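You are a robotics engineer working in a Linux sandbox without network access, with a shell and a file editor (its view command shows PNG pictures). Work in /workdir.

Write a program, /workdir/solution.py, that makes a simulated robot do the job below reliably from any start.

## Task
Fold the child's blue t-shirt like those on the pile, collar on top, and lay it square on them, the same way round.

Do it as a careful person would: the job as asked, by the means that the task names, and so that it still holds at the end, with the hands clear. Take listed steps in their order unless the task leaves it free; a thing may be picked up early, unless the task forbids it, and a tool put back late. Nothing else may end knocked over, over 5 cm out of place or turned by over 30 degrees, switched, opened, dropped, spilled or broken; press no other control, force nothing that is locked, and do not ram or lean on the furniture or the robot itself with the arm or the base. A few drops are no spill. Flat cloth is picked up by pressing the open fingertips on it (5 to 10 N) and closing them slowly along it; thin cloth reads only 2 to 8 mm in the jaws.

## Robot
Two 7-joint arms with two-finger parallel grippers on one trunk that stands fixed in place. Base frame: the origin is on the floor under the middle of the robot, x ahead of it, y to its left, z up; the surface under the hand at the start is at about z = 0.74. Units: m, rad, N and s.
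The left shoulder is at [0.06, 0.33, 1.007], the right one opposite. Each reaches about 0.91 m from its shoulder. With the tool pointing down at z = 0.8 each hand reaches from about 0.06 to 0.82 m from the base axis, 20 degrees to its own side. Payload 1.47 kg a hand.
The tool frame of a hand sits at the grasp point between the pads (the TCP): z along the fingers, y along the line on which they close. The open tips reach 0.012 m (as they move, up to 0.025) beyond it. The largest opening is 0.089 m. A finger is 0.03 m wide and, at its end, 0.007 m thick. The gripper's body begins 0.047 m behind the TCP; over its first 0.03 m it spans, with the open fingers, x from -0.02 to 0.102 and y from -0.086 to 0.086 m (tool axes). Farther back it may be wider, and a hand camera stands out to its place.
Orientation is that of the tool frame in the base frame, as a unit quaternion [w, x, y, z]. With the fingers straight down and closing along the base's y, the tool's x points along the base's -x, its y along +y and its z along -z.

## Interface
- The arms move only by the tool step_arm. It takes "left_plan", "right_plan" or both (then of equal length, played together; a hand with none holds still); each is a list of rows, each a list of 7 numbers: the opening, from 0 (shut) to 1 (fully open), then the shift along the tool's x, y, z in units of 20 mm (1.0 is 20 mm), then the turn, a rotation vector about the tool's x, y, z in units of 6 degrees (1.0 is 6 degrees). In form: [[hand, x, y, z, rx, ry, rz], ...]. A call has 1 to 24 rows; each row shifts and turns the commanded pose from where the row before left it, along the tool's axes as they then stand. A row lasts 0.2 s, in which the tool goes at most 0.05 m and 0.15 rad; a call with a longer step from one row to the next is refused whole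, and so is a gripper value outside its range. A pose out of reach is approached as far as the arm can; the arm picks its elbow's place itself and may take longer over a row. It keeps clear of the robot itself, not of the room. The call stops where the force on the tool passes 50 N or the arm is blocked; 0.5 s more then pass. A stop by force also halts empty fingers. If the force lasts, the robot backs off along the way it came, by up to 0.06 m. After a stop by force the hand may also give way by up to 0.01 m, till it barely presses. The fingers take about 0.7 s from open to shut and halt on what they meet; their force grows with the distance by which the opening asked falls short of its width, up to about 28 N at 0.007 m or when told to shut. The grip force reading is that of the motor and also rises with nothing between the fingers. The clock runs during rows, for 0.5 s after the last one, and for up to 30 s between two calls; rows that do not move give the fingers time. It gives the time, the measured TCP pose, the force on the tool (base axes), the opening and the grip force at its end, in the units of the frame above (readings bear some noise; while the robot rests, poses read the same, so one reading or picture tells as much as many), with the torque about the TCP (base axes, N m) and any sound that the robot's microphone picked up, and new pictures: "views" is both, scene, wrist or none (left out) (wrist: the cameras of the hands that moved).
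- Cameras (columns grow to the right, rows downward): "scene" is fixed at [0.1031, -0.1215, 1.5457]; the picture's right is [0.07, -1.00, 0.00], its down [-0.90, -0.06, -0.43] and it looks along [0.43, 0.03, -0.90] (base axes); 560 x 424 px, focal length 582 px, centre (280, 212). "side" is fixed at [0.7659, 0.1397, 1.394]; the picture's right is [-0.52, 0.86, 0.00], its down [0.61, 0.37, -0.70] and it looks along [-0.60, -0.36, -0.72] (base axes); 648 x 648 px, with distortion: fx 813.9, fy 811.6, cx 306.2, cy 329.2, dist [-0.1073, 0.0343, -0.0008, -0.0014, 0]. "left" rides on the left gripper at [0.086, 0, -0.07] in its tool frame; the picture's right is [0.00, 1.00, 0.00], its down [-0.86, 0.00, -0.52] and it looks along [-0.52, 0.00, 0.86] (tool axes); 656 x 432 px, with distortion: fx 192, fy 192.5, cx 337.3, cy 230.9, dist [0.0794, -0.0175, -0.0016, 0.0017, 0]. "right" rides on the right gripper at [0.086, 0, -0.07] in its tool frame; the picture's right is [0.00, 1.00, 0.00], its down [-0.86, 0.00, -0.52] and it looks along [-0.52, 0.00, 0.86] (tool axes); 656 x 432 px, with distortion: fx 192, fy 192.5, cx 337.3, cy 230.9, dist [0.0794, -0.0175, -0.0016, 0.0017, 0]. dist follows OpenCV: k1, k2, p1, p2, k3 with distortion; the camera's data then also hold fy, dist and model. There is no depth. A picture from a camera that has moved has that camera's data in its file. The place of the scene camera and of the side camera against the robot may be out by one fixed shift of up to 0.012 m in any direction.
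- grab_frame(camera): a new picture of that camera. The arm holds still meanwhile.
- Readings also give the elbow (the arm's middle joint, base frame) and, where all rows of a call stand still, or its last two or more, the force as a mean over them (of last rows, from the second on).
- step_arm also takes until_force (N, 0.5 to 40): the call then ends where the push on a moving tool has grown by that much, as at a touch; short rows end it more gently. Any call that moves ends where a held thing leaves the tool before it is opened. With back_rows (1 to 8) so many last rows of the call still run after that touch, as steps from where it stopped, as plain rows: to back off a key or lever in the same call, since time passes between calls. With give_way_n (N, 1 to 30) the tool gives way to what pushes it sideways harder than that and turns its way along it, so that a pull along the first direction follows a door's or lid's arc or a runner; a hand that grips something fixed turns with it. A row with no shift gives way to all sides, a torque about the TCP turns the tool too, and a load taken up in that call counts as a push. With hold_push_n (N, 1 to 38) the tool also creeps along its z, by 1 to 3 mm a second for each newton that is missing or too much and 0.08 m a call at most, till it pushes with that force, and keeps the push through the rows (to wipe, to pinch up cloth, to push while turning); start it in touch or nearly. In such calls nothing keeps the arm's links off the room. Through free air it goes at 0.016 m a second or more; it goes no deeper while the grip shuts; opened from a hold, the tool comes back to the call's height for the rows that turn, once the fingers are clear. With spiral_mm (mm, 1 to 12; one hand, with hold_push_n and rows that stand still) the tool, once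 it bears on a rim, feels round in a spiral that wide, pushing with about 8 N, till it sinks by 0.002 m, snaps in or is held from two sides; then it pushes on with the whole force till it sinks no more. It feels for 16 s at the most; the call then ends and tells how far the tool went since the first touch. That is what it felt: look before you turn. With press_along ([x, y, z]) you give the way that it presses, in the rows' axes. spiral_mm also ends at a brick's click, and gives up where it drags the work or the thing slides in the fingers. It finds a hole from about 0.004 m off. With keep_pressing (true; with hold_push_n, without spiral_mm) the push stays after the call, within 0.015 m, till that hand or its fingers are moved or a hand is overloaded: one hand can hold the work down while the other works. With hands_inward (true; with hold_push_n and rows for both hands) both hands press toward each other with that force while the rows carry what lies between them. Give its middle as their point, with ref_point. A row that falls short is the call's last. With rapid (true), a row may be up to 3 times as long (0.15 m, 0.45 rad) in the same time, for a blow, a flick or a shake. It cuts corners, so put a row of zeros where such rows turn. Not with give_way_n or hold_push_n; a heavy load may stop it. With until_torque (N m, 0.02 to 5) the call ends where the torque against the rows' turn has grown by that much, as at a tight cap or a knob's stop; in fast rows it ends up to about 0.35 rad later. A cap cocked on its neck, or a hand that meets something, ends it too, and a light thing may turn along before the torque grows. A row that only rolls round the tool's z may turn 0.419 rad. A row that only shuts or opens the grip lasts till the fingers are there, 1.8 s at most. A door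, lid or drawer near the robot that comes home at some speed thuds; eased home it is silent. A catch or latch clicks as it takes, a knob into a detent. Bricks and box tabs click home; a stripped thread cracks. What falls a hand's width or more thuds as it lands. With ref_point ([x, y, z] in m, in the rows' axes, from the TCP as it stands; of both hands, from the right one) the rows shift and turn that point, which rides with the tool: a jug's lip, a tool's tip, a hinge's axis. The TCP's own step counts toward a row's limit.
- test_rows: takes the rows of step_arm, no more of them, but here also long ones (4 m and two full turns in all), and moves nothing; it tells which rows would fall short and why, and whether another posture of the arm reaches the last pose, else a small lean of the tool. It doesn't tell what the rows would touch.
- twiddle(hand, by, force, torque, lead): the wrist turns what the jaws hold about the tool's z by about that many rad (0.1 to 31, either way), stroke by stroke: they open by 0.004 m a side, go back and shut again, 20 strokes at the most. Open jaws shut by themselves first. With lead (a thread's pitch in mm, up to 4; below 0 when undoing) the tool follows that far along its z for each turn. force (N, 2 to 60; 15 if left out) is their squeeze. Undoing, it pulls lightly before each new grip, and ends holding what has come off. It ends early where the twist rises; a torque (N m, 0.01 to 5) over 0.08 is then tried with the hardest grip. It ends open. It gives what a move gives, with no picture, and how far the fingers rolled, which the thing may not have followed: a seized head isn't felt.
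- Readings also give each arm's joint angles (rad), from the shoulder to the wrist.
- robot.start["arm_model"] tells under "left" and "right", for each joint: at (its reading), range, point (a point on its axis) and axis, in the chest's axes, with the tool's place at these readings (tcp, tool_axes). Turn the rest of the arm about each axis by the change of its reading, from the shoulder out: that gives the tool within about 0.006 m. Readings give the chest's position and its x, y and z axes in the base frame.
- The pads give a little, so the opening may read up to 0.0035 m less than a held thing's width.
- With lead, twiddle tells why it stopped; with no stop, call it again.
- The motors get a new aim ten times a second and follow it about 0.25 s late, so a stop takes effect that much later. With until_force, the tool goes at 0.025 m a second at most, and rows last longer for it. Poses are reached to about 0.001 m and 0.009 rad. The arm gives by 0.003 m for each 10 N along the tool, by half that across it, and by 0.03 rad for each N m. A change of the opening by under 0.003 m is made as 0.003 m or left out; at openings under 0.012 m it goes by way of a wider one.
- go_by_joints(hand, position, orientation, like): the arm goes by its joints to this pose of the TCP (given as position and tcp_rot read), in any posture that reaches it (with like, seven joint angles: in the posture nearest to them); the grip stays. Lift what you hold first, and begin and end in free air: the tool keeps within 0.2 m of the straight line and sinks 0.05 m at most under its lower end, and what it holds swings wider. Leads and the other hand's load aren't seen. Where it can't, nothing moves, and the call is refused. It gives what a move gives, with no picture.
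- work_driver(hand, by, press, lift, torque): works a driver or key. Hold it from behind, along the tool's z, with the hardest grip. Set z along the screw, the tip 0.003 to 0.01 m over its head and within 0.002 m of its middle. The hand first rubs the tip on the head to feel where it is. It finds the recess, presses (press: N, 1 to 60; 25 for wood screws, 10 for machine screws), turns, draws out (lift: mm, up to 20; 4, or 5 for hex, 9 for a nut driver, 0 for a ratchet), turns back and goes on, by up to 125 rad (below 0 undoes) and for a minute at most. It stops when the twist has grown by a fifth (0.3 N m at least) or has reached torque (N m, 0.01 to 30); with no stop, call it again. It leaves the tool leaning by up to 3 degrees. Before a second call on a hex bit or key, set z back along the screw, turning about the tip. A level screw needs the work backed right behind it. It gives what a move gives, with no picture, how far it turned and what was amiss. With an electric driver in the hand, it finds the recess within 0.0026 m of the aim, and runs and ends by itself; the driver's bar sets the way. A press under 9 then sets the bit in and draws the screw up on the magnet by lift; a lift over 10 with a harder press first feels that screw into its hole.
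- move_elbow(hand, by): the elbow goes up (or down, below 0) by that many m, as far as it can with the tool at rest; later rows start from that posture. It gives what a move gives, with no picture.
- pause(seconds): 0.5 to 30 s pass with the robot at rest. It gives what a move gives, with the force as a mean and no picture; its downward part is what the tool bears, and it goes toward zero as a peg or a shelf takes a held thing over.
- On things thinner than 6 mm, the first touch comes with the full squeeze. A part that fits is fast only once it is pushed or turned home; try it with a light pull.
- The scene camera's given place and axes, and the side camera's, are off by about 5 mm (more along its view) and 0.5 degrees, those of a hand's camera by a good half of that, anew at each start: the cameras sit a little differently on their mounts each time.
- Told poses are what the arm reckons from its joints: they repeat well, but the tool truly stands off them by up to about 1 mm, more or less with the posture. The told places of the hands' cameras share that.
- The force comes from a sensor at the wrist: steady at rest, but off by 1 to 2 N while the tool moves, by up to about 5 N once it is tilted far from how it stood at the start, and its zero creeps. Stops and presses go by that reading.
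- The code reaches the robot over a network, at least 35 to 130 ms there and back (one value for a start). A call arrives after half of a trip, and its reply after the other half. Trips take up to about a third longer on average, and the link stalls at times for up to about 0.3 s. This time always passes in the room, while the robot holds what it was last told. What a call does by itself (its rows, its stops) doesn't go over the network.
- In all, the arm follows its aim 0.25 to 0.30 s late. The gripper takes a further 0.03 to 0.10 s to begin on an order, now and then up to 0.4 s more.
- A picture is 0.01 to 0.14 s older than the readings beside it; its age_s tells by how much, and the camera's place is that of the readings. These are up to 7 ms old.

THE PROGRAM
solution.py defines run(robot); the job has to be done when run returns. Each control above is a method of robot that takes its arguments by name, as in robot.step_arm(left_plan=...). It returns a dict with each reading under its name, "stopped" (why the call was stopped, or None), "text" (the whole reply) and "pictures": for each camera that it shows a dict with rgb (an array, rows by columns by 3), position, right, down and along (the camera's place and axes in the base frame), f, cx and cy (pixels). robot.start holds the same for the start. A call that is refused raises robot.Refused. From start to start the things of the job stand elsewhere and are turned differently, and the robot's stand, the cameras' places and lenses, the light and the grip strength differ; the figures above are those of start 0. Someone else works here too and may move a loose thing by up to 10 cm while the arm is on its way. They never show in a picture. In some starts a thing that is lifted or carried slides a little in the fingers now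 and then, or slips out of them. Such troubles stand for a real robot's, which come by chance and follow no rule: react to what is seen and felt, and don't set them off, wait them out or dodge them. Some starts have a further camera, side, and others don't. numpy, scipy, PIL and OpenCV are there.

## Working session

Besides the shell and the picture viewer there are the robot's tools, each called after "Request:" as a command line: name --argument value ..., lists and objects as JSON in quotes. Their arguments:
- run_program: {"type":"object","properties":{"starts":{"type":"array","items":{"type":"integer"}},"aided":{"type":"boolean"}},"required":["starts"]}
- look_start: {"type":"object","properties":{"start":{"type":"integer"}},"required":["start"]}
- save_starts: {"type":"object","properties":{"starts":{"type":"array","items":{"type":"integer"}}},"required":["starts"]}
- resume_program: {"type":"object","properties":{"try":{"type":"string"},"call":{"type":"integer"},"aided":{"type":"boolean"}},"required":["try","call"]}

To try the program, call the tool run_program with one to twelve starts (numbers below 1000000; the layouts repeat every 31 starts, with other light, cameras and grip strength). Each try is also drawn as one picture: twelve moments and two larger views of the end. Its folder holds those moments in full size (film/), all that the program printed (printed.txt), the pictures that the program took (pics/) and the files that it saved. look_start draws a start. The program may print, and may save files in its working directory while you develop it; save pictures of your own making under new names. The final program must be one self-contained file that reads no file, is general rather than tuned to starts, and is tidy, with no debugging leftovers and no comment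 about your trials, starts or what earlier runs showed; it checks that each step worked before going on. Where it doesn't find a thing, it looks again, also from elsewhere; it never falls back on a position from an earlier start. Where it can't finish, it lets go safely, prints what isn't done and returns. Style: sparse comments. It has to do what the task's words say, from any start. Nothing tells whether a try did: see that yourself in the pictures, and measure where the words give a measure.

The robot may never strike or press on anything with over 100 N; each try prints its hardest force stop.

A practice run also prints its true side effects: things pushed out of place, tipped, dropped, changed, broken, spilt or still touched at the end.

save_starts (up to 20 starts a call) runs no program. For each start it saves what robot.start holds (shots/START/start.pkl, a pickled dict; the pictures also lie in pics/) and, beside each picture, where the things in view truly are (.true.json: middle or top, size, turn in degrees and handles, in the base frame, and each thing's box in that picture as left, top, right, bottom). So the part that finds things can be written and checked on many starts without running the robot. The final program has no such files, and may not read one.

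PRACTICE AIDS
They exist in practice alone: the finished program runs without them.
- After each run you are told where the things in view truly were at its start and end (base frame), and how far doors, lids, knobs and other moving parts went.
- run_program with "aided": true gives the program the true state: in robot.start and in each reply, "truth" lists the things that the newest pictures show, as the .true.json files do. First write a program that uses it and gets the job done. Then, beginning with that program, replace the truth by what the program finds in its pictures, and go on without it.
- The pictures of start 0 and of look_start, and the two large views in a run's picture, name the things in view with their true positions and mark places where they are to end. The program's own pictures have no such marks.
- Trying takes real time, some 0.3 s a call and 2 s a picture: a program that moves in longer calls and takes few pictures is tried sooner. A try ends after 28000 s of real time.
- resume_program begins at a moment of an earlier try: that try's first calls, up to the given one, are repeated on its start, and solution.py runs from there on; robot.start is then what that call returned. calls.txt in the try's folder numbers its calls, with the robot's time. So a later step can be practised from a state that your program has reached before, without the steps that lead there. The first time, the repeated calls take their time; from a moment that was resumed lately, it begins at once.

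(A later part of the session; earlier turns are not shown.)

```bash
cd /workdir; sed -n 420,790p solution.py; cat dev/fin.py; ls runs | tail -5
```

```text
    def wide_looks(self):
        for x, y in (0, 0), (0.06, 0.1), (-0.06, -0.12):
            y += np.clip(self.shirt.middle[1], -0.05, 0.05)
            yield self.look({h: overhead((0.53 + x, y + 0.19 * s), TABLE + 0.44, np.pi * s) for h, s in SIDE.items()})

    def find_shirt(self, *outlines):
        """Find the shirt in whichever of these outlines it has."""
        for pictures in self.wide_looks():
            view = View(pictures, self.shirt.height, self.slack)
            for outline in outlines:
                found = view.find(replace(self.shirt, outline=outline), 0.35, 35 * DEG, 5)
                if found:
                    # The two cameras disagree by a few percent; only a larger difference is the shirt's own.
                    resized = outline is OPEN and np.abs(found.scale - 1).max() > 0.05
                    self.shirt = found if resized else replace(found, scale=self.shirt.scale)
                    self.shirt.origin = found.origin + found.middle - self.shirt.middle
                    return outline
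        raise Trouble('the shirt does not lie as it should')

    def find_pile(self):
        anywhere = Shape(PACKET, GRID.mean((0, 1)), 0.0, np.ones(2), TABLE + 0.03)
        for pictures in self.wide_looks():
            rough = View(pictures, anywhere.height).search(anywhere, np.inf, 90 * DEG)
            *pair, above = (self.look_down(rough.middle + (0, y)) for y in (0.06, -0.06, 0))
            rough.height = pile_height(pair, rough) - 0.006
            view = View([above], rough.height, self.slack)
            rough = view.search(rough, 0.15, 90 * DEG)
            fits = [view.fit(replace(rough, angle=wrap(rough.angle + k * np.pi / 2))) for k in range(4)]
            self.pile = min(fits, key=lambda fit: view.misfit(fit, 0))
            if view.matches(self.pile):
                return True
        raise Trouble('no pile in view')

    def find_folded(self, shape, free):
        for offset in (0, 0), (-0.04, 0.08), (-0.08, -0.05):
            view = View([self.look_down(shape.middle + offset)], shape.height, self.slack)
            found = view.find(shape, 0.15, 25 * DEG, free)
            if found:
                found.printed = np.sum(view.printed & (found.depth() > 0.02))
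                if found.printed < 0.25 * shape.printed - 10:
                    raise Trouble('a folded shirt has fallen on its face')
                return found
        raise Trouble('a folded shirt does not lie as it should')

    def locate(self, picture, shape, spot):
        """The shape as a close picture shows it near that spot of its outline."""
        view, near = View([picture], shape.height, self.slack), shape.place(spot)
        seen = view.fit(shape, 2, near)
        if np.linalg.norm(seen.origin - shape.origin) > 0.025 or not view.matches(seen, near):
            raise Trouble('a shirt is not where it was')
        return seen

    def check_in_place(self, hands, shape):
        view = View([self.arms.picture(h) for h in hands], shape.height)
        if view.misfit(shape, 0.02 + self.slack, shape.middle, 0.3) > 0.09:
            raise Trouble('a shirt is not where it was')

    def overhang(self, ahead, height):
        """How far cloth reaches beyond the pile at its collar end, and at most on the other three sides."""
        pile = self.pile
        u, v = pile.local(GRID[View([self.look_down(pile.place((ahead, 0)))], height).cloth]).T
        near = (u > -0.2) & (u < 0.45) & (np.abs(v) < 0.2)
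        if not near.any():
            raise Trouble('no pile in view')
        half = pile.size / 2
        return u[near].max() - half[0], max(-u[near].min() - half[0], np.abs(v[near]).max() - half[1])

    # handling

    def park_left(self):
        self.arms.rise()
        now = self.arms.pose('left')
        if now[1] < 0.28:
            self.arms.move({'left': [shifted(now, (0.05, 0.2), 0.1), pose((0.42, 0.3), CLEAR + 0.1, np.pi)]})

    def hover(self, shape, grips, clearance=0.06):
        """Bring the hands over the grips; give the shape as each of them sees it from there."""
        self.arms.move({h: [g.pose(shape, CLEAR), g.pose(shape, TABLE + clearance)] for h, g in grips.items()})
        return {h: self.locate(self.arms.picture(h), shape, g.edge) for h, g in grips.items()}

    def pinch(self, shapes, grips, floor=TABLE, force=6):
        """Pinch up the shirt. On the table the outer fingers alone gather the cloth; that would drag the pile."""
        arms, ways, on_table = self.arms, {}, floor == TABLE
        arms.move({h: g.pose(shapes[h], floor + 0.011) for h, g in grips.items()}, step=0.03)
        arms.press(grips, force)
        for h, g in grips.items():
            shape, p = shapes[h], arms.pose(h)
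            if on_table and not View([arms.picture(h)], shape.height, self.slack).matches(shape, shape.place(g.edge)):
                raise Trouble('the shirt has moved from under the fingers')
            inward = -unit(shape.angle + g.outward) * (p[6] - 0.004) / 2 * on_table
            ways[h] = [shifted(p, inward * k, opening=p[6] * (1 - k)) for k in np.minimum(np.arange(1, 10) / 8, 1)]
        arms.move(ways, hold_push_n=force)
        self.check_hold(grips, TWO_LAYERS)
        self.trail = {h: [shifted(arms.pose(h), z=0.004)] for h in grips}

    def check_hold(self, hands, thickness):
        if min(self.arms.width(h) for h in hands) < thickness:
            self.deeper = min(self.deeper + 0.004, 0.012)
            raise Trouble('a pinch holds too little cloth')

    def carry(self, ways, step=0.04, thickness=ONE_LAYER):
        for hand, way in ways.items():
            self.trail[hand] += way
        self.arms.move(ways, step)
        self.check_hold(ways, thickness)

    def put_down(self, ways, step=0.04):
        """The last carry of a fold. Cloth that slips just above its place falls there, so the hands go on."""
        try:
            self.carry(ways, step)
        except Trouble:
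            ends = {h: way[-1] for h, way in ways.items()}
            slipped = min(self.arms.width(h) for h in ways) < ONE_LAYER
            if not slipped or any(np.linalg.norm((self.arms.pose(h) - p)[:3]) > 0.12 for h, p in ends.items()):
                raise
            self.arms.move(ends)

    def release(self, backs, opening):
        """Open and sweep each hand back, low, so that the pinched edge falls flat."""
        self.trail, self.deeper = {}, 0.0
        sweep = (0.1, 0, 0.5), (0.3, 0, 1), (0.65, 0, 1), (1, 0.003, 1), (1.25, 0.02, 1), (1.25, 0.06, 1)
        self.arms.move({h: [shifted(self.arms.pose(h), back * k, z, opening * o) for k, z, o in sweep]
                        for h, back in backs.items()})

    def let_go(self):
        """Lay back what is still held, the way it came, and lift the open hands."""
        arms, trail = self.arms, self.trail
        self.trail = {}
        holding = [h for h in trail if arms.width(h) > ONE_LAYER]
        with suppress(Trouble):
            if holding:
                reached = np.linalg.norm((trail[holding[0]] - arms.pose(holding[0]))[:, :3], axis=1).argmin()
                arms.move({h: [shifted(p, z=0 if h in holding else 0.03) for p in way[reached::-1]]
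                           for h, way in trail.items()})
        with suppress(Trouble):
            arms.move({h: [shifted(arms.pose(h), opening=max(arms.opening[h], 0.04))] * 3 for h in SIDE})
        with suppress(Trouble):
            arms.rise()

    def slide(self, shape, spots, route):
        """Press each hand on its spot (u, yaw) of the centre line and take the shape along (origin, angle) places."""
        arms = self.arms

        def on(hand, placed, z):
            u, yaw = spots[hand]
            return pose(placed.place((u, 0)), z, placed.angle + yaw)

        arms.move({h: [shifted(on(h, shape, CLEAR), (0, 0.06 * SIDE[h]), 0.04), on(h, shape, CLEAR)] for h in spots},
                  level=True)
        if not self.lifted:
            self.check_in_place(spots, shape)
        arms.move({h: on(h, shape, shape.height - 0.004) for h in spots}, level=True)
        arms.press(spots, 7)
        shapes = [replace(shape, origin=origin, angle=angle) for origin, angle in route]
        arms.move({h: [on(h, placed, arms.pose(h)[2]) for placed in shapes] for h in spots},
                  step=0.025, level=True, hold_push_n=7)
        return shapes[-1]

    def bring_in_reach(self, grips, x):
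        """Slide the shirt to lie straight before the robot, unless the grips are in easy reach."""
        self.arms.elbows_out()
        for _ in range(3):
            if all(self.arms.stretch(h, g.pose(self.shirt, TABLE)) < REACH[1] for h, g in grips.items()):
                break
            goal = replace(self.shirt, origin=np.array([x, 0.0]), angle=0.0)
            while goal.gap(self.pile) < 0.05:
                goal.origin += (0, 0.005)
            far = 'left' if self.shirt.middle[1] > 0 else 'right'
            spots = {h: (0.32 if h == far else 0.08, 1.5 * np.pi * s) for h, s in SIDE.items()}
            self.shirt = self.slide(self.shirt, spots, [(goal.origin, goal.angle)])
            self.find_shirt(self.shirt.outline)
            self.arms.elbows_out()

    # folding

    def fold_side(self, far):
        """The far hand takes its own side's sleeve, the other one the hem's corner."""
        s, near = SIDE[far], 'left' if far == 'right' else 'right'
        slant = {near: 0, far: 10 * DEG}
        edges = {near: (0.018, 0.165 * s), far: (0.343, 0.254 * s)}
        bites = {near: 0.026 + self.deeper, far: 0.029 + self.deeper}
        grips = {h: Grip(edges[h], s * (np.pi / 2 - slant[h]), np.pi * SIDE[h] - s * slant[h], bites[h], 6 * DEG)
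                 for h in SIDE}
        self.bring_in_reach(grips, self.shirt.origin[0])
        shapes, ways = self.hover(self.shirt, grips), {}
        self.pinch(shapes, grips)
        # The less cloth the jaws have gathered, the less of it falls beyond them.
        insets = {near: 5 * np.clip(0.0037 - self.arms.width(near), 0, 0.001), far: -0.003}
        for h, shape in shapes.items():
            p, out = self.arms.pose(h), s * shape.v
            radius = s * shape.local(p[:2])[1] - self.pile.size[1] / 2 + insets[h]
            ways[h] = [pose(p[:2] + out * (radius * (np.cos(k * np.pi) - 1) + 0.018 * k),
                            p[2] + 0.002 + 0.8 * radius * np.sin(k * np.pi) + 0.008 * k,
                            p[3] + 2 * s * slant[h] * k, p[4:6] * (1 - k), 0) for k in np.arange(1, 13) / 12]
        self.carry({h: way[:2] for h, way in ways.items()})
        self.put_down({h: way[2:] for h, way in ways.items()})
        self.release({h: -(bites[h] + 0.011) * s * self.shirt.v for h in SIDE}, 0.021)

    def fold_across(self):
        """Take both shoulders down to the hem. The wrists lean back on the way, so that the sleeves stay in."""
        arms, bite = self.arms, 0.04 + self.deeper
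        grips = {h: Grip((0.427, 0.07 * s), 0, 1.5 * np.pi * s, bite, 7 * DEG, 3 * DEG * s) for h, s in SIDE.items()}
        self.bring_in_reach(grips, 0.225)
        shirt = self.shirt
        arms.move({h: shifted(g.pose(shirt, CLEAR), (-0.08, 0.06 * SIDE[h]), 0.04) for h, g in grips.items()})
        shapes = self.hover(shirt, grips)
        agreed = np.mean([shape.origin for shape in shapes.values()], axis=0)
        self.pinch(shapes, {h: replace(g, edge=g.edge + shapes[h].local(agreed)) for h, g in grips.items()})

        # Draw the strip straight, and far enough from the table's edge for the collar to come down on the table.
        draw = max(0.03, 0.30 - shirt.origin[0]) * shirt.u
        drawn = {h: shifted(arms.pose(h), draw, 0.015) for h in SIDE}
        self.carry({h: [shifted(arms.pose(h), z=0.015), p] for h, p in drawn.items()}, thickness=TWO_LAYERS)
        self.trail = {h: [p] for h, p in drawn.items()}
        shirt = replace(shirt, origin=shirt.origin + draw)
        crease = 0.406 - self.pile.size[0]

        def arch(shape, h, k):
            u, v = shape.local(drawn[h][:2])
            c, s = np.cos(k * np.pi), abs(np.sin(k * np.pi))
            lean = np.interp(k, (0, 0.35, 0.7, 1), (7, 25, 22, -10)) * DEG
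            return pose(shape.origin + (crease + (u - crease) * c * abs(c) ** 0.7 + 0.028 * k) * shape.u + v * shape.v,
                        drawn[h][2] + 0.93 * (u - crease) * s ** 1.7 - 0.003 * k, shape.angle + grips[h].yaw,
                        shape.v * grips[h].splay + shape.u * lean, 0)

        self.carry({h: [arch(shirt, h, k / 14) for k in range(1, 8)] for h in SIDE}, 0.045)
        view = View([arms.picture(h) for h in SIDE], shirt.height + 0.004)
        hem = view.fit(shirt, 5, shirt.origin - 0.03 * shirt.u, 0.15)
        if view.matches(hem, hem.origin):
            along = np.mean([p[:2] for p in drawn.values()], axis=0) - hem.origin
            shirt = replace(shirt, origin=hem.origin, angle=np.arctan2(along[1], along[0]))
        self.put_down({h: [arch(shirt, h, k / 14) for k in range(8, 15)] for h in SIDE}, 0.045)
        self.packet = Shape(PACKET, shirt.place((0.08, 0)), shirt.angle + np.pi, self.pile.scale, TABLE + 0.015)
        self.release({h: -(bite + 0.007) * shirt.u for h in SIDE}, 0.027)

    def fold(self):
        """Look how far the shirt is folded and make the next fold; tell whether all are made."""
        if self.packet:
            return True
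        outline = self.find_shirt(STRIP, HALF, OPEN)
        if outline is STRIP:
            self.fold_across()
        else:
            self.fold_side('right' if outline is OPEN else 'left')
        return False

    # stacking

    def set_behind_pile(self):
        """Turn the packet like the pile and slide it round to the pile's collar end; tell whether it lay there."""
        pile, packet = self.pile, self.packet
        behind = (pile.size[0] + packet.size[0]) / 2 + 0.05
        u, v = pile.local(packet.middle)
        turn = (packet.angle - pile.angle + np.pi / 2) % (2 * np.pi) - np.pi / 2
        if abs(u - behind) < 0.025 and abs(v) < 0.018 and abs(turn) < 6 * DEG:
            return True

        # The lower layers lag behind the fingers: go a little too far and come back, which evens them out.
        lag, side = np.clip(turn, -4 * DEG, 4 * DEG), np.clip(v, -0.02, 0.02)
        route = [(np.clip(u, 0.17, behind), 0.27, -1.4 * lag), (behind + 0.005, 0.19, -1.4 * lag)] if v > 0.2 else []
        route += [(behind, -0.4 * side, -1.4 * lag), (behind, -0.1 * side, -0.4 * lag)]
        route = [(pile.origin + a * pile.u + b * pile.v, pile.angle + c) for a, b, c in route]
        self.packet = self.slide(replace(packet, angle=pile.angle + turn), {'right': (-0.025, -np.pi)}, route)
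        return False

    def fold_grip(self, inset=0.0):
        return Grip((PACKET[0, 0] + inset, 0), np.pi, -1.5 * np.pi, 0.036 + self.deeper, 10 * DEG)

    def steering(self, packet):
        """The turn of the hand that brings the trailing collar back to the pile's centre line."""
        pile, neck = self.pile, PACKET_SIDE[-1]
        view = View([self.arms.picture('right')], packet.height)
        ahead = pile.local(self.arms.pose('right')[:2])[0] + 0.04
        trailing = replace(packet, origin=pile.origin + ahead * pile.u, angle=pile.angle)
        for radius in 0.11, 0.08, 0.075:
            near = trailing.place(neck) + 0.02 * pile.u
            trailing = view.fit(trailing, 3, near, radius)
        if view.misfit(trailing, 0.01, near) > 0.15:
            return 0.0
        astray = trailing.angle - pile.angle + pile.local(trailing.place(neck))[1] / 0.17
        return np.clip(-astray - 5 * DEG, -18 * DEG, 18 * DEG)

    def draw_onto_pile(self, packet, grip, floor):
        """Raise the packet by its fold and lay it down from the collar end, so that it hardly rubs on the pile."""
        arms, pile = self.arms, self.pile
        self.pinch({'right': packet}, {'right': grip}, floor, 9.5)
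        u, v = packet.local(arms.pose('right')[:2])
        end = pile.origin + (u - 0.006) * pile.u + v * pile.v
        to_go, steer = pile.local(packet.middle)[0], 0.0

        def course(*points):
            return {'right': [pose(end + ahead * pile.u, pile.height + z, pile.angle + grip.yaw + turn,
                                   -lean * DEG * pile.u, 0) for ahead, z, lean, turn in points if ahead < to_go]}

        self.lifted = True
        if floor == TABLE:
            self.carry(course((0.25, 0.043, 20, 0), (0.2, 0.073, 25, 0), (0.15, 0.088, 30, 0)), 0.025)
            steer = self.steering(packet)
        self.carry(course((0.1, 0.088, 30, steer), (0.05, 0.073, 30, steer), (0.007, 0.053, 30, steer),
                          (-0.01, 0.033, 30, steer / 2), (0, 0.028, 30, 0)), 0.025)
        self.trail = {}
        away = (0.004, 0, 0.022), (0.012, 0, 0.04), (0.024, 0.01, 0.04), (0.036, 0.03, 0.04), (0.04, 0.07, 0.04)
        arms.move({'right': [shifted(arms.pose('right'), -pile.u * back, z, opening) for back, z, opening in away]})

        # Pat down the lip that the pinch leaves.
        pat = (-0.09, 0.09), (-0.09, 0.05), (-0.1, 0.024), (-0.1, 0.09)
        arms.move({'right': [pose(pile.place((ahead, 0)), pile.height + z, pile.angle - np.pi, opening=0.06)
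                             for ahead, z in pat]}, level=True)

    def take_up_again(self, beside):
        """Draw a packet that has stopped short further onto the pile, or back off it if it lies mostly on the table."""
        pile = self.pile
        behind = self.overhang(0.22, TABLE + 0.01)[0]
        packet = replace(self.packet, origin=pile.place((behind, 0)), angle=pile.angle)
        if behind > 0.12:
            goal = pile.place((max(behind, 0.26), 0)), pile.angle
            self.packet = self.slide(packet, {'right': (0.055, -np.pi)}, [goal])
            self.lifted = False
        elif beside < 0.025:
            packet.origin += 0.012 * pile.u  # its end hangs down
            grip = self.fold_grip(0.015)
            self.arms.move({'right': grip.pose(packet, CLEAR)})
            self.draw_onto_pile(packet, grip, pile.height + 0.035)
        else:
            raise Trouble('the shirt does not lie square on the pile')

    def stack(self):
        """Look where the packet lies and take it a step further; tell whether it lies square on the pile."""
        self.park_left()
        if self.lifted:
            behind, beside = self.overhang(0, self.pile.height + 0.025)
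            if max(behind, beside) < 0.025:
                return True
            self.take_up_again(beside)
            return False
        self.pile = self.find_folded(self.pile, 3)
        self.packet = self.find_folded(self.packet, 5)
        if self.set_behind_pile():
            grip = self.fold_grip()
            packet = self.hover(self.packet, {'right': grip}, 0.09)['right']
            self.check_in_place(['right'], self.pile)
            self.draw_onto_pile(packet, grip, TABLE)
        return False

    def complete(self, step):
        """Repeat the step until it tells that it is done; after any trouble, let go and look again."""
        for _ in range(8):
            try:
                done, self.slack = step(), 0.0
                if done:
                    return True
            except Trouble as trouble:
                print('Trouble:', trouble)
                self.slack = min(self.slack + 0.003, 0.012)
                self.let_go()
        return False


def run(robot):
    job = Job(robot)
    for step, left_undone in ((job.find_pile, 'the pile was not found; the shirt is neither folded nor stacked'),
                              (job.fold, 'the shirt is not fully folded, and not on the pile'),
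                              (job.stack, 'the shirt does not lie neatly folded and square on the pile')):
        if not job.complete(step):
            print('Not done:', left_undone)
            return
from load import *
import json
# fin.py run: the last picture of each try, seen from above and turned like the true pile (red: the pile's true box)
LAY=json.load(open('/workdir/dev/layouts.json')); ims=[]
for d in sorted(glob.glob(f'/workdir/runs/{sys.argv[1]}_*'),key=os.path.getmtime):
    n=int(d.split('start')[-1]); l=LAY[str(n%31)]
    f=sorted(glob.glob(d+'/pics/*right.png'))[-1]; p=json.load(open(f[:-4]+'.json')); p['rgb']=cv2.imread(f)[...,::-1].copy(); p['hidden']=[]; p['position']=np.array(p['position'])
    c=np.array(l['pc']); u=S.unit(l['pa']); v=S.across(u); k=1.3
    g=np.mgrid[0:420,0:380]; G=c+((210-g[0])[...,None]*u+(190-g[1])[...,None]*v)*0.001/k
    old=S.GRID; S.GRID=G; rgb,w=S.top_view(p,0.797); S.GRID=old
    blue=(rgb[...,2]-rgb[...,0])/(rgb[...,2]+rgb[...,0]+20); m=np.uint8(blue>np.median(blue[150:270,130:250])-0.14)
    cs=max(cv2.findContours(m,0,1)[0],key=cv2.contourArea); x,y,W,H=cv2.boundingRect(cs)
    print(n,'layout',n%31,'outline mm: fold %.0f collar %.0f left %.0f right %.0f; size %.0f x %.0f; fill %.2f'%((210-y-H)/k,(210-y)/k,(190-x)/k,(190-x-W)/k,H/k,W/k,cv2.contourArea(cs)/np.prod(cv2.minAreaRect(cs)[1])),'|',open(d+'/printed.txt').read().strip().replace('\n',' / '))
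    md=np.median(rgb[150:270,130:250].reshape(-1,3),axis=0); im=np.uint8(np.clip((rgb-md)*1.5+md*125/md.mean(),0,255))[...,::-1].copy()
    cv2.rectangle(im,(int(190-94.5*k),int(210-114.5*k)),(int(190+94.5*k),int(210+114.5*k)),(0,0,255),1)
    cv2.putText(im,str(n),(3,20),0,0.7,(0,0,255),2); ims.append(im)
montage(ims,4,'m.png')
077_start753717
077_start807981
077_start855029
077_start937107
077_start957570
```

Request:
run_program --starts '[29689,853862,473189,788435,958477,253203,659434,52895,915353,159549,115226,377865]'

```text
start 29689: the program ran to its end; ended at 183 s after 111 calls; force stops 0; side effects: none; picture: runs/078_start29689/film.png
truly, at the start (base frame, m): small blue t-shirt middle [0.511, 0.091, 0.742], its own corners (two of the hem, then the upper outer ends) [[0.299, -0.1, 0.742], [0.263, 0.231, 0.742], [0.598, 0.354, 0.743], [0.653, -0.148, 0.743]], the middle of its top edge [0.713, 0.113, 0.742], 100% lying open; folded blue t-shirt middle [0.463, -0.385, 0.771], turned -60.0 degrees; folded blue t-shirt middle [0.469, -0.38, 0.75], turned -62.0 degrees
truly, at the end (base frame, m): small blue t-shirt middle [0.465, -0.388, 0.794], its own corners (two of the hem, then the upper outer ends) [[0.523, -0.313, 0.79], [0.561, -0.372, 0.796], [0.488, -0.332, 0.791], [0.515, -0.411, 0.8]], the middle of its top edge [0.566, -0.345, 0.783], 27% lying open; folded blue t-shirt middle [0.463, -0.385, 0.771], turned -60.0 degrees; folded blue t-shirt middle [0.469, -0.38, 0.75], turned -62.0 degrees

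start 853862: the program ran to its end; ended at 175 s after 108 calls; force stops 0; side effects: none; picture: runs/078_start853862/film.png
truly, at the start (base frame, m): small blue t-shirt middle [0.544, 0.075, 0.742], its own corners (two of the hem, then the upper outer ends) [[0.325, -0.108, 0.742], [0.301, 0.224, 0.742], [0.64, 0.335, 0.743], [0.677, -0.169, 0.743]], the middle of its top edge [0.746, 0.089, 0.742], 100% lying open; folded blue t-shirt middle [0.455, -0.367, 0.771], turned -87.0 degrees; folded blue t-shirt middle [0.466, -0.361, 0.75], turned -90.0 degrees
truly, at the end (base frame, m): small blue t-shirt middle [0.439, -0.371, 0.793], its own corners (two of the hem, then the upper outer ends) [[0.526, -0.326, 0.791], [0.521, -0.402, 0.79], [0.481, -0.331, 0.789], [0.467, -0.42, 0.798]], the middle of its top edge [0.554, -0.367, 0.783], 29% lying open; folded blue t-shirt middle [0.455, -0.367, 0.771], turned -87.0 degrees; folded blue t-shirt middle [0.466, -0.361, 0.75], turned -90.0 degrees; wash basket middle [0.67, 0.56, 0.782], turned -90.0 degrees

start 473189: the program ran to its end; ended at 160 s after 101 calls; force stops 0; side effects: none; picture: runs/078_start473189/film.png
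truly, at the start (base frame, m): small blue t-shirt middle [0.452, 0.011, 0.742], its own corners (two of the hem, then the upper outer ends) [[0.226, -0.162, 0.742], [0.215, 0.17, 0.742], [0.559, 0.267, 0.743], [0.575, -0.237, 0.743]], the middle of its top edge [0.655, 0.018, 0.742], 100% lying open; wash basket middle [0.62, 0.56, 0.782], turned -90.0 degrees; folded blue t-shirt middle [0.434, -0.423, 0.771], turned -72.0 degrees; folded blue t-shirt middle [0.443, -0.413, 0.75], turned -74.0 degrees
truly, at the end (base frame, m): small blue t-shirt middle [0.441, -0.419, 0.794], its own corners (two of the hem, then the upper outer ends) [[0.514, -0.35, 0.79], [0.537, -0.432, 0.79], [0.469, -0.375, 0.786], [0.477, -0.451, 0.795]], the middle of its top edge [0.545, -0.384, 0.776], 28% lying open; folded blue t-shirt middle [0.434, -0.423, 0.771], turned -72.0 degrees; folded blue t-shirt middle [0.443, -0.413, 0.75], turned -74.0 degrees; wash basket middle [0.62, 0.56, 0.782], turned -90.0 degrees

start 788435: the program ran to its end; ended at 168 s after 110 calls; force stops 0; side effects: none; picture: runs/078_start788435/film.png
truly, at the start (base frame, m): small blue t-shirt middle [0.475, 0.057, 0.742], its own corners (two of the hem, then the upper outer ends) [[0.242, -0.108, 0.742], [0.245, 0.225, 0.742], [0.592, 0.309, 0.743], [0.588, -0.196, 0.743]], the middle of its top edge [0.678, 0.056, 0.742], 100% lying open; folded blue t-shirt middle [0.458, -0.428, 0.771], turned -75.0 degrees; folded blue t-shirt middle [0.468, -0.415, 0.75], turned -77.0 degrees
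truly, at the end (base frame, m): small blue t-shirt middle [0.458, -0.43, 0.793], its own corners (two of the hem, then the upper outer ends) [[0.538, -0.373, 0.79], [0.553, -0.45, 0.79], [0.496, -0.372, 0.791], [0.501, -0.473, 0.796]], the middle of its top edge [0.568, -0.404, 0.783], 28% lying open; folded blue t-shirt middle [0.458, -0.428, 0.771], turned -75.0 degrees; folded blue t-shirt middle [0.468, -0.415, 0.75], turned -77.0 degrees; wash basket middle [0.62, 0.56, 0.782], turned -90.0 degrees

start 958477: the program ran to its end; ended at 178 s after 112 calls; force stops 0; side effects: none; picture: runs/078_start958477/film.png
truly, at the start (base frame, m): small blue t-shirt middle [0.507, 0.056, 0.742], its own corners (two of the hem, then the upper outer ends) [[0.249, -0.065, 0.742], [0.31, 0.262, 0.742], [0.666, 0.283, 0.743], [0.574, -0.213, 0.743]], the middle of its top edge [0.706, 0.019, 0.742], 100% lying open; folded blue t-shirt middle [0.42, -0.441, 0.771], turned -100.0 degrees; folded blue t-shirt middle [0.43, -0.443, 0.75], turned -103.0 degrees
truly, at the end (base frame, m): small blue t-shirt middle [0.411, -0.441, 0.793], its own corners (two of the hem, then the upper outer ends) [[0.498, -0.415, 0.79], [0.489, -0.492, 0.79], [0.465, -0.408, 0.795], [0.437, -0.485, 0.802]], the middle of its top edge [0.523, -0.463, 0.783], 27% lying open; folded blue t-shirt middle [0.419, -0.441, 0.771], turned -100.0 degrees; folded blue t-shirt middle [0.43, -0.443, 0.75], turned -103.0 degrees; wash basket middle [0.62, 0.56, 0.782], turned -90.0 degrees

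start 253203: the program ran to its end; ended at 179 s after 109 calls; force stops 0; side effects: none; picture: runs/078_start253203/film.png
truly, at the start (base frame, m): small blue t-shirt middle [0.537, 0.142, 0.742], its own corners (two of the hem, then the upper outer ends) [[0.324, -0.048, 0.742], [0.29, 0.284, 0.742], [0.625, 0.405, 0.743], [0.677, -0.097, 0.743]], the middle of its top edge [0.739, 0.163, 0.742], 100% lying open; folded blue t-shirt middle [0.381, -0.264, 0.771], turned -85.0 degrees; folded blue t-shirt middle [0.393, -0.257, 0.75], turned -88.0 degrees
truly, at the end (base frame, m): small blue t-shirt middle [0.367, -0.269, 0.793], its own corners (two of the hem, then the upper outer ends) [[0.446, -0.227, 0.79], [0.444, -0.304, 0.79], [0.407, -0.229, 0.798], [0.398, -0.317, 0.796]], the middle of its top edge [0.486, -0.261, 0.783], 28% lying open; folded blue t-shirt middle [0.381, -0.264, 0.771], turned -85.0 degrees; folded blue t-shirt middle [0.393, -0.257, 0.75], turned -88.0 degrees

start 659434: the program ran to its end; ended at 173 s after 108 calls; force stops 0; side effects: none; picture: runs/078_start659434/film.png
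truly, at the start (base frame, m): small blue t-shirt middle [0.477, 0.035, 0.742], its own corners (two of the hem, then the upper outer ends) [[0.265, -0.156, 0.742], [0.229, 0.176, 0.742], [0.564, 0.298, 0.743], [0.617, -0.204, 0.743]], the middle of its top edge [0.679, 0.056, 0.742], 100% lying open; folded blue t-shirt middle [0.496, -0.427, 0.771], turned -56.0 degrees; folded blue t-shirt middle [0.501, -0.421, 0.75], turned -59.0 degrees; wash basket middle [0.62, 0.56, 0.782], turned -90.0 degrees
truly, at the end (base frame, m): small blue t-shirt middle [0.491, -0.434, 0.793], its own corners (two of the hem, then the upper outer ends) [[0.551, -0.35, 0.791], [0.59, -0.419, 0.791], [0.504, -0.377, 0.796], [0.538, -0.459, 0.796]], the middle of its top edge [0.589, -0.376, 0.783], 28% lying open; folded blue t-shirt middle [0.496, -0.427, 0.771], turned -56.0 degrees; folded blue t-shirt middle [0.501, -0.421, 0.75], turned -59.0 degrees; wash basket middle [0.62, 0.56, 0.782], turned -90.0 degrees

start 52895: the program ran to its end; ended at 173 s after 107 calls; force stops 0; side effects: none; picture: runs/078_start52895/film.png
truly, at the start (base frame, m): small blue t-shirt middle [0.487, 0.095, 0.742], its own corners (two of the hem, then the upper outer ends) [[0.277, -0.098, 0.742], [0.237, 0.233, 0.742], [0.571, 0.359, 0.743], [0.631, -0.142, 0.743]], the middle of its top edge [0.688, 0.119, 0.742], 100% lying open; folded blue t-shirt middle [0.457, -0.383, 0.771], turned -94.0 degrees; folded blue t-shirt middle [0.467, -0.384, 0.75], turned -97.0 degrees
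truly, at the end (base frame, m): small blue t-shirt middle [0.455, -0.386, 0.793], its own corners (two of the hem, then the upper outer ends) [[0.548, -0.349, 0.791], [0.538, -0.434, 0.79], [0.508, -0.348, 0.791], [0.485, -0.436, 0.797]], the middle of its top edge [0.569, -0.396, 0.783], 29% lying open; folded blue t-shirt middle [0.457, -0.383, 0.771], turned -94.0 degrees; folded blue t-shirt middle [0.467, -0.384, 0.75], turned -97.0 degrees

start 915353: the program ran to its end; ended at 156 s after 99 calls; force stops 0; side effects: none; picture: runs/078_start915353/film.png
truly, at the start (base frame, m): small blue t-shirt middle [0.481, 0.073, 0.742], its own corners (two of the hem, then the upper outer ends) [[0.234, -0.07, 0.742], [0.267, 0.261, 0.742], [0.62, 0.312, 0.743], [0.57, -0.19, 0.743]], the middle of its top edge [0.683, 0.053, 0.742], 100% lying open; folded blue t-shirt middle [0.449, -0.4, 0.771], turned -81.0 degrees; folded blue t-shirt middle [0.461, -0.389, 0.75], turned -84.0 degrees
truly, at the end (base frame, m): small blue t-shirt middle [0.447, -0.402, 0.793], its own corners (two of the hem, then the upper outer ends) [[0.53, -0.347, 0.79], [0.537, -0.424, 0.79], [0.484, -0.344, 0.792], [0.483, -0.448, 0.795]], the middle of its top edge [0.561, -0.394, 0.783], 27% lying open; folded blue t-shirt middle [0.449, -0.4, 0.771], turned -81.0 degrees; folded blue t-shirt middle [0.461, -0.389, 0.75], turned -84.0 degrees; wash basket middle [0.62, 0.56, 0.782], turned -90.0 degrees

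start 159549: the program ran to its end; ended at 179 s after 110 calls; force stops 0; side effects: none; picture: runs/078_start159549/film.png
truly, at the start (base frame, m): small blue t-shirt middle [0.514, 0.027, 0.742], its own corners (two of the hem, then the upper outer ends) [[0.281, -0.138, 0.742], [0.284, 0.195, 0.742], [0.63, 0.279, 0.743], [0.627, -0.226, 0.743]], the middle of its top edge [0.717, 0.026, 0.742], 100% lying open; folded blue t-shirt middle [0.382, -0.387, 0.771], turned -71.0 degrees; folded blue t-shirt middle [0.39, -0.378, 0.75], turned -73.0 degrees
truly, at the end (base frame, m): small blue t-shirt middle [0.377, -0.388, 0.793], its own corners (two of the hem, then the upper outer ends) [[0.441, -0.312, 0.791], [0.477, -0.386, 0.792], [0.393, -0.327, 0.794], [0.426, -0.42, 0.796]], the middle of its top edge [0.481, -0.347, 0.783], 28% lying open; folded blue t-shirt middle [0.382, -0.387, 0.771], turned -71.0 degrees; folded blue t-shirt middle [0.39, -0.378, 0.75], turned -73.0 degrees

start 115226: the program ran to its end; ended at 167 s after 109 calls; force stops 0; side effects: none; picture: runs/078_start115226/film.png
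truly, at the start (base frame, m): small blue t-shirt middle [0.491, 0.049, 0.742], its own corners (two of the hem, then the upper outer ends) [[0.307, -0.169, 0.742], [0.226, 0.154, 0.742], [0.54, 0.321, 0.742], [0.664, -0.168, 0.743]], the middle of its top edge [0.688, 0.098, 0.742], 100% lying open; folded blue t-shirt middle [0.442, -0.443, 0.771], turned -110.0 degrees; folded blue t-shirt middle [0.452, -0.44, 0.75], turned -113.0 degrees
truly, at the end (base frame, m): small blue t-shirt middle [0.442, -0.442, 0.794], its own corners (two of the hem, then the upper outer ends) [[0.536, -0.436, 0.79], [0.506, -0.506, 0.791], [0.501, -0.417, 0.792], [0.464, -0.497, 0.799]], the middle of its top edge [0.548, -0.485, 0.783], 28% lying open; folded blue t-shirt middle [0.442, -0.443, 0.771], turned -110.0 degrees; folded blue t-shirt middle [0.452, -0.44, 0.75], turned -113.0 degrees

start 377865: the program ran to its end; ended at 182 s after 113 calls; force stops 0; side effects: none; picture: runs/078_start377865/film.png
truly, at the start (base frame, m): small blue t-shirt middle [0.501, 0.053, 0.742], its own corners (two of the hem, then the upper outer ends) [[0.255, -0.091, 0.742], [0.286, 0.24, 0.742], [0.639, 0.293, 0.743], [0.591, -0.21, 0.743]], the middle of its top edge [0.703, 0.033, 0.742], 100% lying open; folded blue t-shirt middle [0.417, -0.432, 0.771], turned -79.0 degrees; folded blue t-shirt middle [0.428, -0.42, 0.75], turned -82.0 degrees
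truly, at the end (base frame, m): small blue t-shirt middle [0.421, -0.433, 0.794], its own corners (two of the hem, then the upper outer ends) [[0.504, -0.38, 0.791], [0.516, -0.45, 0.791], [0.464, -0.382, 0.797], [0.46, -0.47, 0.796]], the middle of its top edge [0.529, -0.42, 0.783], 27% lying open; folded blue t-shirt middle [0.417, -0.432, 0.771], turned -79.0 degrees; folded blue t-shirt middle [0.428, -0.42, 0.75], turned -82.0 degrees; wash basket middle [0.62, 0.56, 0.782], turned -90.0 degrees
```

```bash
cd /workdir/dev; python fin.py 078
```

```text
473189 layout 5 outline mm: fold -94 collar 131 left 96 right -97; size 225 x 193; fill 0.90 | 
915353 layout 16 outline mm: fold -105 collar 117 left 96 right -95; size 222 x 191; fill 0.88 | 
853862 layout 29 outline mm: fold -118 collar 106 left 94 right -99; size 225 x 193; fill 0.89 | 
115226 layout 30 outline mm: fold -112 collar 115 left 92 right -98; size 227 x 190; fill 0.89 | 
659434 layout 2 outline mm: fold -109 collar 115 left 88 right -105; size 225 x 192; fill 0.89 | 
52895 layout 9 outline mm: fold -108 collar 124 left 91 right -106; size 232 x 197; fill 0.88 | 
159549 layout 23 outline mm: fold -111 collar 116 left 102 right -95; size 227 x 197; fill 0.89 | 
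29689 layout 22 outline mm: fold -102 collar 122 left 88 right -108; size 224 x 195; fill 0.89 | 
788435 layout 12 outline mm: fold -102 collar 124 left 90 right -100; size 226 x 190; fill 0.90 | 
958477 layout 19 outline mm: fold -113 collar 108 left 92 right -101; size 222 x 192; fill 0.90 | 
377865 layout 6 outline mm: fold -96 collar 127 left 90 right -108; size 223 x 198; fill 0.86 | 
253203 layout 26 outline mm: fold -117 collar 118 left 96 right -104; size 235 x 200; fill 0.92 | 
```

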